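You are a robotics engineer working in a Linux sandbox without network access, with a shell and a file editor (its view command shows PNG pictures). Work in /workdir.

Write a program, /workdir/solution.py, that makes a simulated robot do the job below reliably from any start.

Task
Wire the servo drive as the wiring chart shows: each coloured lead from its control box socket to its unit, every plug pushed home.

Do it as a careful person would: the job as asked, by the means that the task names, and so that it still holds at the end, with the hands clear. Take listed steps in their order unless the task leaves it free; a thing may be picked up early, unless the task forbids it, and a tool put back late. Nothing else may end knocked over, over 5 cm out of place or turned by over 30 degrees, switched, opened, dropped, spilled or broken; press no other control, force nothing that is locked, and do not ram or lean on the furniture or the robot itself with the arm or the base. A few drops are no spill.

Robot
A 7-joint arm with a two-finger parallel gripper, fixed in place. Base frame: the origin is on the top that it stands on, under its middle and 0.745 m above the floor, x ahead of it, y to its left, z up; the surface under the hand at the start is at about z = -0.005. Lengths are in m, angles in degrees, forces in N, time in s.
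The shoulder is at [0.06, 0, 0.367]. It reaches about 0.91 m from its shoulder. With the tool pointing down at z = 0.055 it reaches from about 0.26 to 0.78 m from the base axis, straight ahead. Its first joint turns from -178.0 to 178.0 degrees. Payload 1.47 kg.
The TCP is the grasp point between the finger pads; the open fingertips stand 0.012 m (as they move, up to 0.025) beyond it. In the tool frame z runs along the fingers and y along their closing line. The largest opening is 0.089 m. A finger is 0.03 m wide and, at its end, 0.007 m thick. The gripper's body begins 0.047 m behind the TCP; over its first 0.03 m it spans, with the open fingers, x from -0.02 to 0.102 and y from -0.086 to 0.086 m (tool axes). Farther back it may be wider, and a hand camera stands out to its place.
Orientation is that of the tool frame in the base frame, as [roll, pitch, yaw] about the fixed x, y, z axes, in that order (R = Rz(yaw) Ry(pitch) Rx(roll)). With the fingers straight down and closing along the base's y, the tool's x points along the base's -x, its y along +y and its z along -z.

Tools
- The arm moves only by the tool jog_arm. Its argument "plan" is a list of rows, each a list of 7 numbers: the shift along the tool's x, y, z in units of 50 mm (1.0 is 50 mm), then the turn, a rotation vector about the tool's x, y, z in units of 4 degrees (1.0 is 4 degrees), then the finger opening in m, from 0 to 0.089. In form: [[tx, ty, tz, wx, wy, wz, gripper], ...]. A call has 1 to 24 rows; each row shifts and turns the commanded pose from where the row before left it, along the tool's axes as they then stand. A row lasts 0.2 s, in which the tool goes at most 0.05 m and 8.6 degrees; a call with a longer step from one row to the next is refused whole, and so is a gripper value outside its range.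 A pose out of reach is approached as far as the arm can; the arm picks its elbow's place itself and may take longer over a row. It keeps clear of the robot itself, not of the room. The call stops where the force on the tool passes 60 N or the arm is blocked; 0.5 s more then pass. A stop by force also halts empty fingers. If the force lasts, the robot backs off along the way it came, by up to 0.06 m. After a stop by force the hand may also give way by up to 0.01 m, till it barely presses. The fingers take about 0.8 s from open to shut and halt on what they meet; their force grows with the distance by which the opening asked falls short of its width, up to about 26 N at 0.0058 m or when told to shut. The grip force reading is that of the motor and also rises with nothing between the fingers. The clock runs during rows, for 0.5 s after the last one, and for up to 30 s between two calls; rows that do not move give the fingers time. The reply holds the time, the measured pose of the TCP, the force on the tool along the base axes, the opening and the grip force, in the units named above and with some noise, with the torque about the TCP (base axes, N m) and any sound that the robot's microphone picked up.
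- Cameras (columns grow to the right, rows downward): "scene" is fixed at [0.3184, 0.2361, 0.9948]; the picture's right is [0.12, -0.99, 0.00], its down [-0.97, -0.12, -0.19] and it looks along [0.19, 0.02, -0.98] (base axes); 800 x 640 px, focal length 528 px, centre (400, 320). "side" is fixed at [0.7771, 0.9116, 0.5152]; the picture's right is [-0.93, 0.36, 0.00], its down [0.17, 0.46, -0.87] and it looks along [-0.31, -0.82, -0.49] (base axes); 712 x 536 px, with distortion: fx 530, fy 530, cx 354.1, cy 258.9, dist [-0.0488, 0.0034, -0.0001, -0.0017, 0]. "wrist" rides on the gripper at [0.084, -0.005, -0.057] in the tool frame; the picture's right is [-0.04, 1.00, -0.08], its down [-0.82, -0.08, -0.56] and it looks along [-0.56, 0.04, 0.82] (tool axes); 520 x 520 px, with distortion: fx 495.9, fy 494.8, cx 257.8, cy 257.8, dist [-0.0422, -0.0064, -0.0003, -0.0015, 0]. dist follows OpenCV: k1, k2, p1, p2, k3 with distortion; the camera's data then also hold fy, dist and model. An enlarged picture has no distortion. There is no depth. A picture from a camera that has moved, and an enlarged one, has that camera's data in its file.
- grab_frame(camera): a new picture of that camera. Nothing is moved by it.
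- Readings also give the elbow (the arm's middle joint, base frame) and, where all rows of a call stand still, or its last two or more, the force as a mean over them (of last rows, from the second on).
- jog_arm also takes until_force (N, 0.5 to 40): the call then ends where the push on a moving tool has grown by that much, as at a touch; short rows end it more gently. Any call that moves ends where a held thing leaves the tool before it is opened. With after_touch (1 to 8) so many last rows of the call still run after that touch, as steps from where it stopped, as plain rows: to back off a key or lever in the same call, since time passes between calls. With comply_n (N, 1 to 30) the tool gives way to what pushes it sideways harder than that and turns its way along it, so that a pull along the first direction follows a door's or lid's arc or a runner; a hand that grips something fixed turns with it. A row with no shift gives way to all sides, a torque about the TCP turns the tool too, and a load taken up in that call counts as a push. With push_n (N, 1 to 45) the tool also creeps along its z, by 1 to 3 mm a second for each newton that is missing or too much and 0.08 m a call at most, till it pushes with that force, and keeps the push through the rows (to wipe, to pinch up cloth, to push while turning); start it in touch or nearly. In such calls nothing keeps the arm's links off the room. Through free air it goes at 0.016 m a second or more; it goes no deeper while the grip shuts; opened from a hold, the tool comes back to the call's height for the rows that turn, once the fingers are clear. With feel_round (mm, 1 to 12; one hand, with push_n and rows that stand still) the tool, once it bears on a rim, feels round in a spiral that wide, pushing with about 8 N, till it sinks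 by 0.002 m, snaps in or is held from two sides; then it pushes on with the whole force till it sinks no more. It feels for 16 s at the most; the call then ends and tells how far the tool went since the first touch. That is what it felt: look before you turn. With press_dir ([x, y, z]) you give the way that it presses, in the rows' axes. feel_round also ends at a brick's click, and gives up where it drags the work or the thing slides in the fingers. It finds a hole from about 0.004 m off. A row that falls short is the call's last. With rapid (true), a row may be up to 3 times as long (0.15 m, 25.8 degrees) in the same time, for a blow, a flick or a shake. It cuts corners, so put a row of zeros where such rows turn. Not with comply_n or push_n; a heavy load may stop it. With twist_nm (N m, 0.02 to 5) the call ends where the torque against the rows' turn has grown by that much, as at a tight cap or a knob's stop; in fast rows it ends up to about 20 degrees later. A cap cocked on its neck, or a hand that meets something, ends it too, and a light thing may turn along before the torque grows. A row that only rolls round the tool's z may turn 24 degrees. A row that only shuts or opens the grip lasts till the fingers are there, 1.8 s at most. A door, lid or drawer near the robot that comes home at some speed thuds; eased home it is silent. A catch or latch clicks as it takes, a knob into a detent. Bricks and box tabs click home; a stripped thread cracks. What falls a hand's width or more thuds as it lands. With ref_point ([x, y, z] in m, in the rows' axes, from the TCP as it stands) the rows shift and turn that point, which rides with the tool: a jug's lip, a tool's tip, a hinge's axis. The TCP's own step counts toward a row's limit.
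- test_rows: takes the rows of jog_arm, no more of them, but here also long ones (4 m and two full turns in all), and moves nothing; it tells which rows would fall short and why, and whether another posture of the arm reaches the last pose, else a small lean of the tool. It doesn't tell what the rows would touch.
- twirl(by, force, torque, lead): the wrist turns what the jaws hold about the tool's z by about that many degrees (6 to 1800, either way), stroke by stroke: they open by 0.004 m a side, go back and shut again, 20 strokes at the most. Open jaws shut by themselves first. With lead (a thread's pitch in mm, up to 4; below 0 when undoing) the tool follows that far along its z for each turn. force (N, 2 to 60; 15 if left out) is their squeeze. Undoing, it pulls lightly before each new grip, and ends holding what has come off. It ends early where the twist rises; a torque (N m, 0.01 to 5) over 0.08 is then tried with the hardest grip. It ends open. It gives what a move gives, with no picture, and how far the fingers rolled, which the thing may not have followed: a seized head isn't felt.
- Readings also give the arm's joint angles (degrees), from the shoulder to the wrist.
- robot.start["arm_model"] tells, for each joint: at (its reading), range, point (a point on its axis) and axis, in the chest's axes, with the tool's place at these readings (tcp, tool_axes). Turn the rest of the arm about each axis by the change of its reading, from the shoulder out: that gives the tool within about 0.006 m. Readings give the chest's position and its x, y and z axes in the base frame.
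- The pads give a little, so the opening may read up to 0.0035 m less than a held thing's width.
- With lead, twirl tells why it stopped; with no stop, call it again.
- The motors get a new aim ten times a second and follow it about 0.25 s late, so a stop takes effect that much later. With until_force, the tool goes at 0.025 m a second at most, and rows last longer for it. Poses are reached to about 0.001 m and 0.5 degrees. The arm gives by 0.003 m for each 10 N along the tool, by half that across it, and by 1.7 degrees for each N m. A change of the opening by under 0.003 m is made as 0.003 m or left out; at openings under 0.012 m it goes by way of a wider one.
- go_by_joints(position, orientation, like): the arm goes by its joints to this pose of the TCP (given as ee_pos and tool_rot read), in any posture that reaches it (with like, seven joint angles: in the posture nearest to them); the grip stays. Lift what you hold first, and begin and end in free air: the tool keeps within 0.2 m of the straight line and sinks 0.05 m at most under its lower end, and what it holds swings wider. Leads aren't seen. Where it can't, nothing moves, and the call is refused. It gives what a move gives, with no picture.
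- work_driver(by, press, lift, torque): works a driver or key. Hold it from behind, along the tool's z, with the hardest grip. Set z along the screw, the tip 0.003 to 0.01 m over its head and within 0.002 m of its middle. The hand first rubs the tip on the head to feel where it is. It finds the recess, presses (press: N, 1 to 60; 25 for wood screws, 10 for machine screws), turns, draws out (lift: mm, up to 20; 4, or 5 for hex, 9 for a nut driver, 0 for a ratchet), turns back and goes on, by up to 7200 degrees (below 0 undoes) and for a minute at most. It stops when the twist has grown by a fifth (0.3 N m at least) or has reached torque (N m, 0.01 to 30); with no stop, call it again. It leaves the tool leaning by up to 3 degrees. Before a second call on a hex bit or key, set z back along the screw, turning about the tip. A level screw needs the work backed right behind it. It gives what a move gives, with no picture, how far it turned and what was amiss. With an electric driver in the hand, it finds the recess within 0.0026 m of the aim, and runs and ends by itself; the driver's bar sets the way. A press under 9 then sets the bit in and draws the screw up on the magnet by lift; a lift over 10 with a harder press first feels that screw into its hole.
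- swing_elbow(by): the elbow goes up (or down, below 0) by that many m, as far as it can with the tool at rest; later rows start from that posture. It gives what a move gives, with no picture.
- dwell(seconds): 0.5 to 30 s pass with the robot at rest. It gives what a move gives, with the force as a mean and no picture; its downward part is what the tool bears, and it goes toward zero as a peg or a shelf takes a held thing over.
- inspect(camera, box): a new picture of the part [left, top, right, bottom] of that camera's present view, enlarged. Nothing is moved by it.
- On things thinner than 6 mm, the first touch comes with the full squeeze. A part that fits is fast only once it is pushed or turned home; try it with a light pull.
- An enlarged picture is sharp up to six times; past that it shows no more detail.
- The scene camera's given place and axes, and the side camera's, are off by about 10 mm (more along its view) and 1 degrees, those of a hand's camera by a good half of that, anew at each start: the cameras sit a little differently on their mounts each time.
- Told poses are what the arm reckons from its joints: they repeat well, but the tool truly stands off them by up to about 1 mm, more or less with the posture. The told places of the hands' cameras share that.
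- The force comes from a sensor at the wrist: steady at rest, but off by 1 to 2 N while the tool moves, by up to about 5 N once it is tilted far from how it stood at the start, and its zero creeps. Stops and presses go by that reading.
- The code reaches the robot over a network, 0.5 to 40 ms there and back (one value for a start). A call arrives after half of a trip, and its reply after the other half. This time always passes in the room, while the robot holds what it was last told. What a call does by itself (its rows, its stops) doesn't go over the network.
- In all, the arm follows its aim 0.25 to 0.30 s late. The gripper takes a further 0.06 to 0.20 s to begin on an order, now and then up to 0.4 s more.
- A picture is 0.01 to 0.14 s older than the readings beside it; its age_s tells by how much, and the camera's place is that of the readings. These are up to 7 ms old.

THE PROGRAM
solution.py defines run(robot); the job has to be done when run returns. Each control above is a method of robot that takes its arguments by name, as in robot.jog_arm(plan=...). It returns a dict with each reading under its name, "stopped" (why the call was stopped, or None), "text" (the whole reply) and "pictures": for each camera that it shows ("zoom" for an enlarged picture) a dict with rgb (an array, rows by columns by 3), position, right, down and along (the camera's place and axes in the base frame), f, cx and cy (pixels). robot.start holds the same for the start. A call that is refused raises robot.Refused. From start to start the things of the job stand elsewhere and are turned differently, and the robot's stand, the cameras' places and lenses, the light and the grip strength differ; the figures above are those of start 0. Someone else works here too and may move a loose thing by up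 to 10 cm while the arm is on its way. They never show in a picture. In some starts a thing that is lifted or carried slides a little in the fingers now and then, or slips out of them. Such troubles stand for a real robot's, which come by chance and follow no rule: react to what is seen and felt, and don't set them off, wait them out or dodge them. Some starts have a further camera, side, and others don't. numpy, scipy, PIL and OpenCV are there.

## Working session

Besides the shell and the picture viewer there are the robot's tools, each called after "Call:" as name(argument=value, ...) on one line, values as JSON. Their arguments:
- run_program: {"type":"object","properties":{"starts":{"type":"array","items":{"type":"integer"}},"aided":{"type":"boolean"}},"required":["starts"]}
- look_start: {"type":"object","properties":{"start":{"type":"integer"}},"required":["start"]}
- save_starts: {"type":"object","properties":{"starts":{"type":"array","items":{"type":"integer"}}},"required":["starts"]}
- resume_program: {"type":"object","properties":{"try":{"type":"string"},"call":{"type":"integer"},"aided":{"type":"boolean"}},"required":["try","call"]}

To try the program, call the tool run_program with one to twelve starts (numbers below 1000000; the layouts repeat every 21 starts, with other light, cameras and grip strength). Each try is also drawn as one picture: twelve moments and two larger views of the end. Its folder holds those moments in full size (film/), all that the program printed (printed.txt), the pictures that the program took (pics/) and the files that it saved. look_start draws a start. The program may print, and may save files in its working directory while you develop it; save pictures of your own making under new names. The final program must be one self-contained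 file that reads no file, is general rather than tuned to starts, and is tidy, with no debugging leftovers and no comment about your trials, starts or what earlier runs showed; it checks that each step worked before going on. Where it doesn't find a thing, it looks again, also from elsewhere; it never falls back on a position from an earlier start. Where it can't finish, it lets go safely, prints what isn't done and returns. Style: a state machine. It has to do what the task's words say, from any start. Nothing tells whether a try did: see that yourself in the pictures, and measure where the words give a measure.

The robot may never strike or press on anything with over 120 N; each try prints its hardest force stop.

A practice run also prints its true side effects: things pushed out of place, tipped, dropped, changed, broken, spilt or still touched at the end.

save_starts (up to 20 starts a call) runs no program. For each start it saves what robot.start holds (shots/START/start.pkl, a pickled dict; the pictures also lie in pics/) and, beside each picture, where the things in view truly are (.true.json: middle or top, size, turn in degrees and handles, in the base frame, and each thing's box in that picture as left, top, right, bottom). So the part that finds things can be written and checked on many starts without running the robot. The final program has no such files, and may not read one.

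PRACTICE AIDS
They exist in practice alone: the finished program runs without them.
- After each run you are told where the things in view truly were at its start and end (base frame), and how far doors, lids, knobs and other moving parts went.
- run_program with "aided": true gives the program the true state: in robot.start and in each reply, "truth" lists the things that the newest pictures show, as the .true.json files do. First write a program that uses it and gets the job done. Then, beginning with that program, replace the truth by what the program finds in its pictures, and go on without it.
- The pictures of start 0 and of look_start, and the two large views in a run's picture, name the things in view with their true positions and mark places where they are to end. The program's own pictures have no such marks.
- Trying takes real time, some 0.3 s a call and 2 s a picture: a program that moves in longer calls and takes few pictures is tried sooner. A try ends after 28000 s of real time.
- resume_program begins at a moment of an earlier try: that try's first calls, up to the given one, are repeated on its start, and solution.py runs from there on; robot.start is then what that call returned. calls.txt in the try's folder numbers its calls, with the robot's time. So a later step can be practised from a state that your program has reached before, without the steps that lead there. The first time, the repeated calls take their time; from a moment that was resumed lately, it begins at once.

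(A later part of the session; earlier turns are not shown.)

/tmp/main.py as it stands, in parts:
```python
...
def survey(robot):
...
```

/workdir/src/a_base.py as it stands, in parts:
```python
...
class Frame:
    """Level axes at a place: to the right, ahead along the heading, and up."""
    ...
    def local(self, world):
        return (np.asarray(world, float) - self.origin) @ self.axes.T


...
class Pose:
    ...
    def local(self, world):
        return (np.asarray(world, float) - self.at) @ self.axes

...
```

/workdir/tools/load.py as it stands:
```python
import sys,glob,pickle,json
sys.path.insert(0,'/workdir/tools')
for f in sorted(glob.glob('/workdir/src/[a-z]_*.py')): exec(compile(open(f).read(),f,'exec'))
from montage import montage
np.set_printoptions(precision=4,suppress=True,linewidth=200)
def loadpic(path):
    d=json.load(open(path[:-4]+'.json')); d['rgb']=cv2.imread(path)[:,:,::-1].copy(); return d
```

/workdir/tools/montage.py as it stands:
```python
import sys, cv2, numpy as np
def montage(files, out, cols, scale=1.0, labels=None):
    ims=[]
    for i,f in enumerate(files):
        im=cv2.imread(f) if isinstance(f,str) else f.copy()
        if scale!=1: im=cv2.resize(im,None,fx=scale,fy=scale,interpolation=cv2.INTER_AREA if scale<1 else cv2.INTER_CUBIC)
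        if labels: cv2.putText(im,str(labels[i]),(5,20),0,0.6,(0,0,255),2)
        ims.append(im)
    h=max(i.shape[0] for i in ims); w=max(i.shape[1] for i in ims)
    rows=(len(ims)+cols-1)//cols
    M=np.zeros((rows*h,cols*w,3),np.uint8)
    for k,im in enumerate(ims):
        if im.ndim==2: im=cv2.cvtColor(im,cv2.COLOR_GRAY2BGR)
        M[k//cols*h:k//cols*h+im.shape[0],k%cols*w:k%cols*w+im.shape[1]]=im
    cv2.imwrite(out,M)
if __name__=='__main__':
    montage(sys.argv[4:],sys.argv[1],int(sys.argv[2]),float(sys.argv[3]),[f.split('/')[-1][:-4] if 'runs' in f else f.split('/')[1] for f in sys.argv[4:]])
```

Call:
run_program(starts=[1,3,6,8,10,11,13,15,18,20,33,38], aided=true)

```text
start 1: the program ran to its end; ended at 54 s after 38 calls; force stops 0; side effects: none; picture: runs/011_start1/film.png
truly, at the start (base frame, m): red lead middle [0.221, -0.541, -0.002]; red plug middle [0.324, -0.445, 0.004], turned -64.0 degrees; red plug middle [0.318, -0.588, 0.004], turned -72.0 degrees; blue lead middle [0.237, -0.255, -0.002]; blue plug middle [0.308, -0.164, 0.004], turned -53.0 degrees; blue plug middle [0.35, -0.245, 0.004], turned -61.0 degrees; green lead middle [0.192, -0.436, -0.002]; green plug middle [0.251, -0.352, 0.004], turned -52.0 degrees; green plug middle [0.282, -0.375, 0.004], turned -34.0 degrees; yellow lead middle [0.195, -0.67, -0.002]; yellow plug middle [0.297, -0.684, 0.004], turned -135.0 degrees; yellow plug middle [0.271, -0.765, 0.004], turned -117.0 degrees
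truly, at the end (base frame, m): red lead middle [0.221, -0.541, -0.002]; red plug middle [0.324, -0.445, 0.004], turned -64.0 degrees; red plug middle [0.318, -0.588, 0.004], turned -72.0 degrees; blue lead middle [0.237, -0.255, -0.002]; blue plug middle [0.308, -0.164, 0.004], turned -53.0 degrees; blue plug middle [0.35, -0.245, 0.004], turned -61.0 degrees; green lead middle [0.192, -0.436, -0.002]; green plug middle [0.251, -0.352, 0.004], turned -52.0 degrees; green plug middle [0.282, -0.375, 0.004], turned -34.0 degrees; yellow lead middle [0.195, -0.67, -0.002]; yellow plug middle [0.297, -0.684, 0.004], turned -135.0 degrees; yellow plug middle [0.271, -0.765, 0.004], turned -117.0 degrees; wiring chart middle [0.539, -0.578, 0.21], turned -89.0 degrees
miss 0.6 err [4.5681 7.4042 0.6309 3.9743 3.7606 1.479 ] h 0.04478453605940518 time 39

start 3: the program ran to its end; ended at 59 s after 46 calls; force stops 0; side effects: none; picture: runs/011_start3/film.png
truly, at the start (base frame, m): red lead middle [0.234, -0.528, 0.003]; red plug middle [0.337, -0.466, 0.007], turned -87.0 degrees; red plug middle [0.341, -0.585, 0.007], turned -90.0 degrees; blue lead middle [0.221, -0.239, 0.001]; blue plug middle [0.318, -0.158, 0.007], turned -92.0 degrees; blue plug middle [0.319, -0.351, 0.007], turned -120.0 degrees; green lead middle [0.216, -0.48, 0.003]; green plug middle [0.32, -0.425, 0.007], turned -100.0 degrees; green plug middle [0.314, -0.563, 0.007], turned -97.0 degrees; yellow lead middle [0.145, -0.552, 0.004]; yellow plug middle [0.249, -0.502, 0.008], turned -107.0 degrees; yellow plug middle [0.236, -0.662, 0.007], turned -119.0 degrees; wiring chart middle [0.583, -0.422, 0.218], turned -91.0 degrees
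truly, at the end (base frame, m): red lead middle [0.234, -0.528, 0.003]; red plug middle [0.337, -0.466, 0.007], turned -87.0 degrees; red plug middle [0.341, -0.585, 0.007], turned -90.0 degrees; blue lead middle [0.221, -0.239, 0.001]; blue plug middle [0.318, -0.158, 0.007], turned -92.0 degrees; blue plug middle [0.319, -0.351, 0.007], turned -120.0 degrees; green lead middle [0.216, -0.48, 0.003]; green plug middle [0.32, -0.425, 0.007], turned -100.0 degrees; green plug middle [0.314, -0.563, 0.007], turned -97.0 degrees; yellow lead middle [0.145, -0.552, 0.004]; yellow plug middle [0.249, -0.502, 0.008], turned -107.0 degrees; yellow plug middle [0.236, -0.662, 0.007], turned -119.0 degrees; pattern weight middle [0.535, -0.938, 0.023], turned -121.0 degrees; wiring chart middle [0.583, -0.422, 0.218], turned -91.0 degrees
miss 0.9 err [-4.3459 -0.9437  2.4491 -6.4531 -2.1697  5.7195] h 0.04491327959986391 time 42

start 6: the program crashed; ended at 28 s after 14 calls; force stops 0; side effects: none; picture: runs/011_start6/film.png
truly, at the start (base frame, m): red lead middle [0.486, -0.396, -0.004]; red plug middle [0.507, -0.29, 0.0], turned -43.0 degrees; red plug middle [0.593, -0.338, 0.0], turned -36.0 degrees; blue lead middle [0.349, -0.091, -0.005]; blue plug middle [0.404, 0.004, 0.0], turned -77.0 degrees; blue plug middle [0.475, -0.095, 0.0], turned -51.0 degrees; green lead middle [0.557, -0.239, -0.001]; green plug middle [0.517, -0.186, 0.0], turned -48.0 degrees; green plug middle [0.599, -0.225, 0.0], turned -27.0 degrees; yellow lead middle [0.558, -0.448, -0.005]; yellow plug middle [0.533, -0.317, 0.0], turned -19.0 degrees; yellow plug middle [0.68, -0.4, 0.0], turned -37.0 degrees; wiring chart middle [0.657, 0.047, 0.184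], turned -45.0 degrees
truly, at the end (base frame, m): red lead middle [0.486, -0.396, -0.004]; red plug middle [0.507, -0.29, 0.0], turned -43.0 degrees; red plug middle [0.593, -0.338, 0.0], turned -36.0 degrees; blue lead middle [0.349, -0.091, -0.005]; blue plug middle [0.404, 0.004, 0.0], turned -77.0 degrees; blue plug middle [0.475, -0.095, 0.0], turned -51.0 degrees; green lead middle [0.557, -0.239, -0.001]; green plug middle [0.517, -0.186, 0.0], turned -48.0 degrees; green plug middle [0.599, -0.225, 0.0], turned -27.0 degrees; yellow lead middle [0.558, -0.448, -0.005]; yellow plug middle [0.533, -0.317, 0.0], turned -19.0 degrees; yellow plug middle [0.68, -0.4, 0.0], turned -37.0 degrees; wiring chart middle [0.657, 0.047, 0.184], turned -45.0 degrees
Traceback (most recent call last):
  File "solution.py", line 426, in run
    try: survey(robot)
         ~~~~~~^^^^^^^
  File "solution.py", line 464, in survey
    c=row.world([0,0,SOCKET_HEIGHT]);v=see(c,0.26,yaw,lean,roll)
                                       ~~~^^^^^^^^^^^^^^^^^^^^^^
  File "solution.py", line 454, in see
    travel(p); return arm.look()
    ~~~~~~^^^
  File "solution.py", line 444, in travel
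    if room().clearance(arm.steps(way,0.03,10)[0],arm.opening)>0.015: return arm.go(*way,settle=2)
                                                                             ~~~~~~^^^^^^^^^^^^^^^
  File "solution.py", line 257, in go
    raise Trouble(f"the arm did not get there ({self.reading['stopped'] or 'out of reach'})")
<run_path>.Trouble: the arm did not get there (out of reach)

start 8: the program ran to its end; ended at 57 s after 44 calls; force stops 0; side effects: none; picture: runs/011_start8/film.png
truly, at the start (base frame, m): red lead middle [0.489, 0.174, 0.0]; red plug middle [0.587, 0.101, 0.004], turned -155.0 degrees; red plug middle [0.479, 0.059, 0.004], turned -159.0 degrees; blue lead middle [0.653, 0.274, -0.001]; blue plug middle [0.773, 0.276, 0.004], turned -119.0 degrees; blue plug middle [0.717, 0.173, 0.004], turned -118.0 degrees; green lead middle [0.533, 0.158, -0.001]; green plug middle [0.664, 0.165, 0.004], turned -116.0 degrees; green plug middle [0.582, 0.051, 0.004], turned -117.0 degrees; yellow lead middle [0.304, -0.185, -0.001]; yellow plug middle [0.431, -0.152, 0.004], turned -98.0 degrees; yellow plug middle [0.377, -0.275, 0.004], turned -104.0 degrees
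truly, at the end (base frame, m): red lead middle [0.489, 0.174, 0.0]; red plug middle [0.587, 0.101, 0.004], turned -155.0 degrees; red plug middle [0.479, 0.059, 0.004], turned -159.0 degrees; blue lead middle [0.653, 0.274, -0.001]; blue plug middle [0.773, 0.276, 0.004], turned -119.0 degrees; blue plug middle [0.717, 0.173, 0.004], turned -118.0 degrees; green lead middle [0.533, 0.158, -0.001]; green plug middle [0.664, 0.165, 0.004], turned -116.0 degrees; green plug middle [0.582, 0.051, 0.004], turned -117.0 degrees; yellow lead middle [0.304, -0.185, -0.001]; yellow plug middle [0.431, -0.152, 0.004], turned -98.0 degrees; yellow plug middle [0.377, -0.275, 0.004], turned -104.0 degrees; wiring chart middle [0.754, -0.137, 0.212], turned -140.0 degrees; pattern weight middle [0.326, -0.468, 0.022], turned -152.0 degrees
miss 0.8 err [ 0.1274  7.3074 -1.2111  3.2134  1.4972  4.4066] h 0.044428189681869595 time 40

start 10: the program ran to its end; ended at 63 s after 40 calls; force stops 0; side effects: none; picture: runs/011_start10/film.png
truly, at the start (base frame, m): red lead middle [0.672, 0.214, 0.001]; red plug middle [0.609, 0.317, 0.007], turned 2.0 degrees; red plug middle [0.728, 0.321, 0.007], turned 2.0 degrees; blue lead middle [0.306, 0.077, 0.001]; blue plug middle [0.183, 0.103, 0.007], turned 44.0 degrees; blue plug middle [0.292, 0.207, 0.007], turned 40.0 degrees; green lead middle [0.464, 0.126, 0.001]; green plug middle [0.392, 0.21, 0.007], turned 12.0 degrees; green plug middle [0.472, 0.242, 0.007], turned 14.0 degrees; yellow lead middle [0.804, -0.005, 0.001]; yellow plug middle [0.686, 0.048, 0.007], turned 50.0 degrees; yellow plug middle [0.838, 0.127, 0.007], turned 9.0 degrees; wiring chart middle [0.535, 0.482, 0.202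], turned -2.0 degrees; binding reel middle [0.069, 0.558, 0.011], turned -12.0 degrees
truly, at the end (base frame, m): red lead middle [0.672, 0.214, 0.001]; red plug middle [0.609, 0.317, 0.007], turned 2.0 degrees; red plug middle [0.728, 0.321, 0.007], turned 2.0 degrees; blue lead middle [0.306, 0.077, 0.001]; blue plug middle [0.183, 0.103, 0.007], turned 44.0 degrees; blue plug middle [0.292, 0.207, 0.007], turned 40.0 degrees; green lead middle [0.464, 0.126, 0.001]; green plug middle [0.392, 0.21, 0.007], turned 12.0 degrees; green plug middle [0.472, 0.242, 0.007], turned 14.0 degrees; yellow lead middle [0.804, -0.005, 0.001]; yellow plug middle [0.686, 0.048, 0.007], turned 50.0 degrees; yellow plug middle [0.838, 0.127, 0.007], turned 9.0 degrees
miss 0.6 err [ 1.7587 -1.7908  1.4353  6.4713  3.7475 -0.184 ] h 0.0445549650778319 time 45

start 11: the program crashed; ended at 22 s after 10 calls; force stops 0; side effects: none; picture: runs/011_start11/film.png
truly, at the start (base frame, m): red lead middle [0.435, 0.075, 0.002]; red plug middle [0.527, 0.05, 0.006], turned -177.0 degrees; red plug middle [0.444, -0.068, 0.006], turned -144.0 degrees; blue lead middle [0.648, 0.373, 0.0]; blue plug middle [0.739, 0.309, 0.006], turned -157.0 degrees; blue plug middle [0.65, 0.249, 0.006], turned -154.0 degrees; green lead middle [0.561, 0.167, 0.0]; green plug middle [0.666, 0.123, 0.006], turned -143.0 degrees; green plug middle [0.582, 0.041, 0.006], turned -148.0 degrees; yellow lead middle [0.367, 0.051, 0.0]; yellow plug middle [0.455, -0.039, 0.006], turned -149.0 degrees; yellow plug middle [0.354, -0.049, 0.006], turned -137.0 degrees; wiring chart middle [0.723, -0.153, 0.193], turned -141.0 degrees
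truly, at the end (base frame, m): red lead middle [0.435, 0.075, 0.002]; red plug middle [0.527, 0.05, 0.006], turned -177.0 degrees; red plug middle [0.444, -0.068, 0.006], turned -144.0 degrees; blue lead middle [0.648, 0.373, 0.0]; blue plug middle [0.739, 0.309, 0.006], turned -157.0 degrees; blue plug middle [0.65, 0.249, 0.006], turned -154.0 degrees; green lead middle [0.561, 0.167, 0.0]; green plug middle [0.666, 0.123, 0.006], turned -143.0 degrees; green plug middle [0.582, 0.041, 0.006], turned -148.0 degrees; yellow lead middle [0.367, 0.051, 0.0]; yellow plug middle [0.455, -0.039, 0.006], turned -149.0 degrees; yellow plug middle [0.354, -0.049, 0.006], turned -137.0 degrees; wiring chart middle [0.723, -0.153, 0.193], turned -141.0 degrees
Traceback (most recent call last):
  File "solution.py", line 426, in run
    try: survey(robot)
         ~~~~~~^^^^^^^
  File "solution.py", line 464, in survey
    c=row.world([0,0,SOCKET_HEIGHT]);v=see(c,0.26,yaw,lean,roll)
                                       ~~~^^^^^^^^^^^^^^^^^^^^^^
  File "solution.py", line 454, in see
    travel(p); return arm.look()
    ~~~~~~^^^
  File "solution.py", line 444, in travel
    if room().clearance(arm.steps(way,0.03,10)[0],arm.opening)>0.015: return arm.go(*way,settle=2)
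                                                                             ~~~~~~^^^^^^^^^^^^^^^
  File "solution.py", line 257, in go
    raise Trouble(f"the arm did not get there ({self.reading['stopped'] or 'out of reach'})")
<run_path>.Trouble: the arm did not get there (out of reach)

start 13: the program ran to its end; ended at 57 s after 44 calls; force stops 0; side effects: none; picture: runs/011_start13/film.png
truly, at the start (base frame, m): red lead middle [0.179, -0.447, -0.003]; red plug middle [0.241, -0.354, 0.003], turned -51.0 degrees; red plug middle [0.306, -0.452, 0.003], turned -72.0 degrees; blue lead middle [0.157, -0.173, -0.002]; blue plug middle [0.262, -0.106, 0.003], turned -96.0 degrees; blue plug middle [0.251, -0.275, 0.003], turned -111.0 degrees; green lead middle [0.222, -0.283, -0.003]; green plug middle [0.313, -0.186, 0.003], turned -46.0 degrees; green plug middle [0.315, -0.296, 0.003], turned -52.0 degrees; yellow lead middle [0.14, -0.553, -0.003]; yellow plug middle [0.238, -0.501, 0.003], turned -89.0 degrees; yellow plug middle [0.248, -0.574, 0.003], turned -83.0 degrees
truly, at the end (base frame, m): red lead middle [0.179, -0.447, -0.003]; red plug middle [0.241, -0.354, 0.003], turned -51.0 degrees; red plug middle [0.306, -0.452, 0.003], turned -72.0 degrees; blue lead middle [0.157, -0.173, -0.002]; blue plug middle [0.262, -0.106, 0.003], turned -96.0 degrees; blue plug middle [0.251, -0.275, 0.003], turned -111.0 degrees; green lead middle [0.222, -0.283, -0.003]; green plug middle [0.313, -0.186, 0.003], turned -46.0 degrees; green plug middle [0.315, -0.296, 0.003], turned -52.0 degrees; yellow lead middle [0.14, -0.553, -0.003]; yellow plug middle [0.238, -0.501, 0.003], turned -89.0 degrees; yellow plug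 middle [0.248, -0.574, 0.003], turned -83.0 degrees; wiring chart middle [0.592, -0.45, 0.195], turned -88.0 degrees
miss 0.6 err [ 0.6969  2.0411 -1.3197  3.0916 -0.6037 -0.358 ] h 0.042950581310148415 time 42

start 15: the program ran to its end; ended at 58 s after 43 calls; force stops 0; side effects: none; picture: runs/011_start15/film.png
truly, at the start (base frame, m): red lead middle [0.144, -0.558, 0.002]; red plug middle [0.196, -0.483, 0.008], turned -78.0 degrees; red plug middle [0.282, -0.595, 0.008], turned -114.0 degrees; blue lead middle [0.136, -0.291, 0.003]; blue plug middle [0.249, -0.187, 0.008], turned -71.0 degrees; blue plug middle [0.212, -0.364, 0.008], turned -61.0 degrees; green lead middle [0.22, -0.365, 0.002]; green plug middle [0.343, -0.351, 0.008], turned -117.0 degrees; green plug middle [0.289, -0.458, 0.008], turned -117.0 degrees; yellow lead middle [0.242, -0.605, 0.003]; yellow plug middle [0.311, -0.704, 0.008], turned -178.0 degrees; yellow plug middle [0.191, -0.712, 0.008], turned -172.0 degrees; wiring chart middle [0.525, -0.426, 0.198], turned -104.0 degrees
truly, at the end (base frame, m): red lead middle [0.144, -0.558, 0.002]; red plug middle [0.196, -0.483, 0.008], turned -78.0 degrees; red plug middle [0.282, -0.595, 0.008], turned -114.0 degrees; blue lead middle [0.136, -0.291, 0.003]; blue plug middle [0.249, -0.187, 0.008], turned -71.0 degrees; blue plug middle [0.212, -0.364, 0.008], turned -61.0 degrees; green lead middle [0.22, -0.365, 0.002]; green plug middle [0.343, -0.351, 0.008], turned -117.0 degrees; green plug middle [0.289, -0.458, 0.008], turned -117.0 degrees; yellow lead middle [0.242, -0.605, 0.003]; yellow plug middle [0.311, -0.704, 0.008], turned -178.0 degrees; yellow plug middle [0.191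, -0.712, 0.008], turned -172.0 degrees; wiring chart middle [0.525, -0.426, 0.198], turned -104.0 degrees
miss 0.3 err [-1.7014 -1.0019  1.9199 -2.6201  0.8148 -0.256 ] h 0.042276313667664836 time 39

start 18: the program ran to its end; ended at 56 s after 44 calls; force stops 0; side effects: none; picture: runs/011_start18/film.png
truly, at the start (base frame, m): red lead middle [0.264, -0.278, -0.002]; red plug middle [0.39, -0.292, 0.002], turned -123.0 degrees; red plug middle [0.307, -0.372, 0.002], turned -129.0 degrees; blue lead middle [0.225, -0.07, -0.004]; blue plug middle [0.313, 0.005, 0.002], turned -71.0 degrees; blue plug middle [0.336, -0.089, 0.002], turned -89.0 degrees; green lead middle [0.261, -0.266, -0.002]; green plug middle [0.344, -0.172, 0.002], turned -69.0 degrees; green plug middle [0.379, -0.319, 0.002], turned -89.0 degrees; yellow lead middle [0.164, -0.514, -0.004]; yellow plug middle [0.29, -0.448, 0.002], turned -83.0 degrees; yellow plug middle [0.233, -0.601, 0.002], turned -125.0 degrees
truly, at the end (base frame, m): red lead middle [0.264, -0.278, -0.002]; red plug middle [0.39, -0.292, 0.002], turned -123.0 degrees; red plug middle [0.307, -0.372, 0.002], turned -129.0 degrees; blue lead middle [0.225, -0.07, -0.004]; blue plug middle [0.313, 0.005, 0.002], turned -71.0 degrees; blue plug middle [0.336, -0.089, 0.002], turned -89.0 degrees; green lead middle [0.261, -0.266, -0.002]; green plug middle [0.344, -0.172, 0.002], turned -69.0 degrees; green plug middle [0.379, -0.319, 0.002], turned -89.0 degrees; yellow lead middle [0.164, -0.514, -0.004]; yellow plug middle [0.29, -0.448, 0.002], turned -83.0 degrees; yellow plug middle [0.233, -0.601, 0.002], turned -125.0 degrees; wiring chart middle [0.623, -0.464,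 0.203], turned -92.0 degrees
miss 0.5 err [-0.4364  0.941  -0.3479  2.3298 -2.0401  1.0642] h 0.04279347837173879 time 41

start 20: the program ran to its end; ended at 67 s after 46 calls; force stops 0; side effects: none; picture: runs/011_start20/film.png
truly, at the start (base frame, m): red lead middle [0.546, 0.142, -0.005]; red plug middle [0.505, 0.253, 0.0], turned -11.0 degrees; red plug middle [0.597, 0.231, 0.0], turned 20.0 degrees; blue lead middle [0.181, 0.195, -0.006]; blue plug middle [0.207, 0.306, 0.0], turned -35.0 degrees; blue plug middle [0.222, 0.276, 0.0], turned -2.0 degrees; green lead middle [0.349, 0.223, -0.006]; green plug middle [0.243, 0.301, 0.0], turned 32.0 degrees; green plug middle [0.434, 0.332, 0.0], turned -47.0 degrees; yellow lead middle [0.61, 0.211, -0.006]; yellow plug middle [0.595, 0.331, 0.0], turned -23.0 degrees; yellow plug middle [0.706, 0.285, 0.0], turned -23.0 degrees; wiring chart middle [0.338, 0.52, 0.199], turned 8.0 degrees
truly, at the end (base frame, m): red lead middle [0.546, 0.142, -0.005]; red plug middle [0.505, 0.253, 0.0], turned -11.0 degrees; red plug middle [0.597, 0.231, 0.0], turned 20.0 degrees; blue lead middle [0.181, 0.195, -0.006]; blue plug middle [0.207, 0.306, 0.0], turned -35.0 degrees; blue plug middle [0.222, 0.276, 0.0], turned -2.0 degrees; green lead middle [0.349, 0.223, -0.006]; green plug middle [0.243, 0.301, 0.0], turned 32.0 degrees; green plug middle [0.434, 0.332, 0.0], turned -47.0 degrees; yellow lead middle [0.61, 0.211, -0.006]; yellow plug middle [0.595, 0.331, 0.0], turned -23.0 degrees; yellow plug middle [0.706, 0.285, 0.0], turned -23.0 degrees; pattern weight middle [0.914, 0.584, 0.016], turned 46.0 degrees
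miss 0.6 err [-3.8277 -0.879   4.9042  1.7007 -1.3371 -5.2347] h 0.0440853567718251 time 46

start 33: the program ran to its end; ended at 63 s after 45 calls; force stops 0; side effects: none; picture: runs/011_start33/film.png
truly, at the start (base frame, m): red lead middle [0.458, -0.162, -0.005]; red plug middle [0.557, -0.25, 0.0], turned -150.0 degrees; red plug middle [0.436, -0.266, 0.0], turned -152.0 degrees; blue lead middle [0.736, -0.26, -0.005]; blue plug middle [0.735, -0.352, 0.0], turned 173.0 degrees; blue plug middle [0.694, -0.366, 0.0], turned -179.0 degrees; green lead middle [0.556, -0.265, -0.005]; green plug middle [0.63, -0.36, 0.0], turned -172.0 degrees; green plug middle [0.511, -0.377, 0.0], turned -172.0 degrees; yellow lead middle [0.123, -0.253, -0.005]; yellow plug middle [0.221, -0.315, 0.0], turned -171.0 degrees; yellow plug middle [0.068, -0.384, 0.0], turned -177.0 degrees
truly, at the end (base frame, m): red lead middle [0.458, -0.162, -0.005]; red plug middle [0.557, -0.25, 0.0], turned -150.0 degrees; red plug middle [0.436, -0.266, 0.0], turned -152.0 degrees; blue lead middle [0.736, -0.26, -0.005]; blue plug middle [0.735, -0.352, 0.0], turned 173.0 degrees; blue plug middle [0.694, -0.366, 0.0], turned -179.0 degrees; green lead middle [0.556, -0.265, -0.005]; green plug middle [0.63, -0.36, 0.0], turned -172.0 degrees; green plug middle [0.511, -0.377, 0.0], turned -172.0 degrees; yellow lead middle [0.123, -0.253, -0.005]; yellow plug middle [0.221, -0.315, 0.0], turned -171.0 degrees; yellow plug middle [0.068, -0.384, 0.0], turned -177.0 degrees; pattern weight middle [-0.025, -0.59, 0.015], turned -155.0 degrees
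miss 0.5 err [ 1.8288  1.3266  0.739   5.3767 -2.6846  5.2014] h 0.04372324618120844 time 46

start 38: the program ran to its end; ended at 55 s after 44 calls; force stops 0; side effects: none; picture: runs/011_start38/film.png
truly, at the start (base frame, m): red lead middle [0.168, -0.449, -0.003]; red plug middle [0.266, -0.423, 0.002], turned -132.0 degrees; red plug middle [0.26, -0.541, 0.002], turned -104.0 degrees; blue lead middle [0.121, -0.255, -0.003]; blue plug middle [0.236, -0.277, 0.002], turned -125.0 degrees; blue plug middle [0.193, -0.314, 0.002], turned -95.0 degrees; green lead middle [0.266, -0.394, -0.002]; green plug middle [0.377, -0.363, 0.002], turned -99.0 degrees; green plug middle [0.339, -0.495, 0.002], turned -114.0 degrees; yellow lead middle [0.202, -0.637, -0.003]; yellow plug middle [0.334, -0.629, 0.002], turned -109.0 degrees; yellow plug middle [0.257, -0.73, 0.002], turned -112.0 degrees
truly, at the end (base frame, m): red lead middle [0.168, -0.449, -0.003]; red plug middle [0.266, -0.423, 0.002], turned -132.0 degrees; red plug middle [0.26, -0.541, 0.002], turned -104.0 degrees; blue lead middle [0.121, -0.255, -0.003]; blue plug middle [0.236, -0.277, 0.002], turned -125.0 degrees; blue plug middle [0.193, -0.314, 0.002], turned -95.0 degrees; green lead middle [0.266, -0.394, -0.002]; green plug middle [0.377, -0.363, 0.002], turned -99.0 degrees; green plug middle [0.339, -0.495, 0.002], turned -114.0 degrees; yellow lead middle [0.202, -0.637, -0.003]; yellow plug middle [0.334, -0.629, 0.002], turned -109.0 degrees; yellow plug middle [0.257, -0.73, 0.002], turned -112.0 degrees; wiring chart middle [0.597, -0.486, 0.206], turned -87.0 degrees
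miss 0.6 err [ 3.0221 -3.1805 -0.7082 -4.1728  2.9079 -4.4567] h 0.04119537928868579 time 39
```

```bash
cd /workdir; cat > /tmp/t.py <<'E'
exec(open('tools/load.py').read())
for d in sorted(glob.glob('runs/01[01]*/survey.pkl')):
    o=pickle.load(open(d,'rb'));row=Frame(*o['row'])
    print(d.split('/')[1],len(o['sight']),(row.local(list(o['sockets'].values()))[:,0]*1000).round(1),[t for t,_,_ in o['views']].count('table'),len(o['views']))
E
python3 /tmp/t.py; grep "no pose" runs/011*/trace.txt
```

```text
010_start0 28 [ -62.4  -20.9   20.8   62.5 -283.4 -169.1  169.4  284.8] 3 12
011_start1 28 [ -64.7  -21.5   21.6   64.6 -284.7 -170.1  170.5  284.7] 3 8
011_start10 28 [ -65.4  -21.8   21.8   65.4 -285.1 -170.9  170.8  285.2] 3 8
011_start13 28 [ -62.2  -20.7   20.7   62.2 -283.  -171.8  172.1  283.7] 3 11
011_start15 28 [ -64.3  -21.4   21.5   64.3 -286.7 -168.1  168.1  286.9] 3 10
011_start18 28 [ -63.   -21.    21.    63.  -284.6 -170.2  170.   284.7] 3 11
011_start20 28 [ -66.9  -22.3   22.3   66.9 -286.4 -169.   168.9  286.3] 3 11
011_start3 28 [ -64.5  -21.5   21.5   64.5 -283.2 -170.5  171.3  284. ] 3 12
011_start33 28 [ -63.2  -21.    21.1   63.2 -283.6 -171.2  171.   283.6] 3 11
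011_start38 28 [ -61.8  -20.6   20.6   61.8 -284.7 -170.1  170.3  284.9] 3 11
011_start8 28 [ -62.8  -21.    20.9   62.8 -283.7 -171.4  171.4  283.5] 3 11
runs/011_start1/trace.txt:no pose [ 0.35  -0.245  0.004] 32.67342154312348 0 0
runs/011_start1/trace.txt:no pose [ 0.297 -0.684  0.004] -41.32657845687652 0 0
runs/011_start1/trace.txt:no pose [ 0.271 -0.765  0.004] -23.32657845687652 0 0
runs/011_start10/trace.txt:no pose [0.609 0.317 0.007] 5.863962057696995 0 0
runs/011_start10/trace.txt:no pose [0.728 0.321 0.007] 5.863962057696995 0 0
runs/011_start10/trace.txt:no pose [0.183 0.103 0.007] 47.863962057696995 0 0
runs/011_start13/trace.txt:no pose [ 0.262 -0.106  0.003] -4.965803892372321 0 0
runs/011_start15/trace.txt:no pose [ 0.311 -0.704  0.008] -82.96492197488872 0 0
runs/011_start15/trace.txt:no pose [ 0.191 -0.712  0.008] -76.96492197488872 0 0
runs/011_start18/trace.txt:no pose [0.313 0.005 0.002] 19.59372704217236 0 0
runs/011_start33/trace.txt:no pose [ 0.068 -0.384  0.   ] 4.779480540051566 0 0
runs/011_start38/trace.txt:no pose [ 0.377 -0.363  0.002] -12.468498510962092 0 0
runs/011_start8/trace.txt:no pose [ 0.377 -0.275  0.004] 36.657036587584855 0 0
```

```bash
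cd /workdir && for s in 6 11; do grep jog_arm runs/011_start$s/trace.txt | tail -4 | sed "s/'mean force[^']*'//" | cut -c1-330; done; cat > /tmp/t.py <<'E'
exec(open('tools/load.py').read())
ims=[]
for s in (10,20,38):
    o=pickle.load(open(f'runs/011_start{s}/survey.pkl','rb'))
    ims+=[p['rgb'][::-1,::-1,::-1] for t,p,_ in o['views'][:5]]
montage(ims,'view/a.png',5,0.7)
E
python3 /tmp/t.py
```

```text
  8 jog_arm {'plan': 10} 20.4 [0.4854, -0.1889, 0.1861] [-149.1, 13.0, -101.3] F [0.1, -0.2, 0.2] g 0.0887 q [73, -25, -105, 150, 2, -1, 64] []
  10 jog_arm {'plan': 9} 22.9 [0.5953, -0.2074, 0.198] [169.9, 9.7, -110.8] F [-0.4, -0.1, -0.1] g 0.0887 q [127, -42, -142, 86, -16, 69, 96] []
  12 jog_arm {'plan': 12} 26.0 [0.528, -0.2539, 0.1655] [149.2, 12.9, -171.6] F [0.3, 0.0, 0.2] g 0.0887 q [113, -40, -147, 99, 10, 62, 124] []
  14 jog_arm {'plan': 12} 28.5 [0.504, -0.1259, 0.1929] [-162.4, 10.2, -160.6] F [0.0, -0.2, 0.0] g 0.0887 q [158, -4, -174, 144, -32, 17, 176] ['out of reach, approached as far as the arm can: row 9 (row 9: joint 3, 7 at its end (1 is at the shoulder); short by 0.006 m and 2.0 degrees)']
  4 jog_arm {'plan': 2} 15.0 [0.5814, 0.0027, 0.3093] [-179.9, -0.1, 131.9] F [0.0, 0.1, -0.1] g 0.089 q [-134, -16, 130, 106, 14, 64, -141] []
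  6 jog_arm {'plan': 7} 17.1 [0.5556, 0.0641, 0.1691] [180.0, 25.0, 130.9] F [0.0, -0.3, 0.4] g 0.089 q [-111, -26, 125, 133, -5, 22, -108] []
  8 jog_arm {'plan': 10} 19.8 [0.5677, 0.0852, 0.1799] [-149.2, 13.0, 168.4] F [-0.2, -0.2, -0.1] g 0.089 q [-118, -34, 135, 113, -12, 49, -136] []
  10 jog_arm {'plan': 10} 22.2 [0.5434, -0.013, 0.1909] [170.9, 10.4, 158.5] F [0.4, -0.5, 0.1] g 0.089 q [-176, -8, 174, 136, 15, 24, -175] ['out of reach, approached as far as the arm can: row 8 (row 8: joint 1, 3, 7 at its end (1 is at the shoulder); short by 0.016 m and 6.0 degrees)']
```

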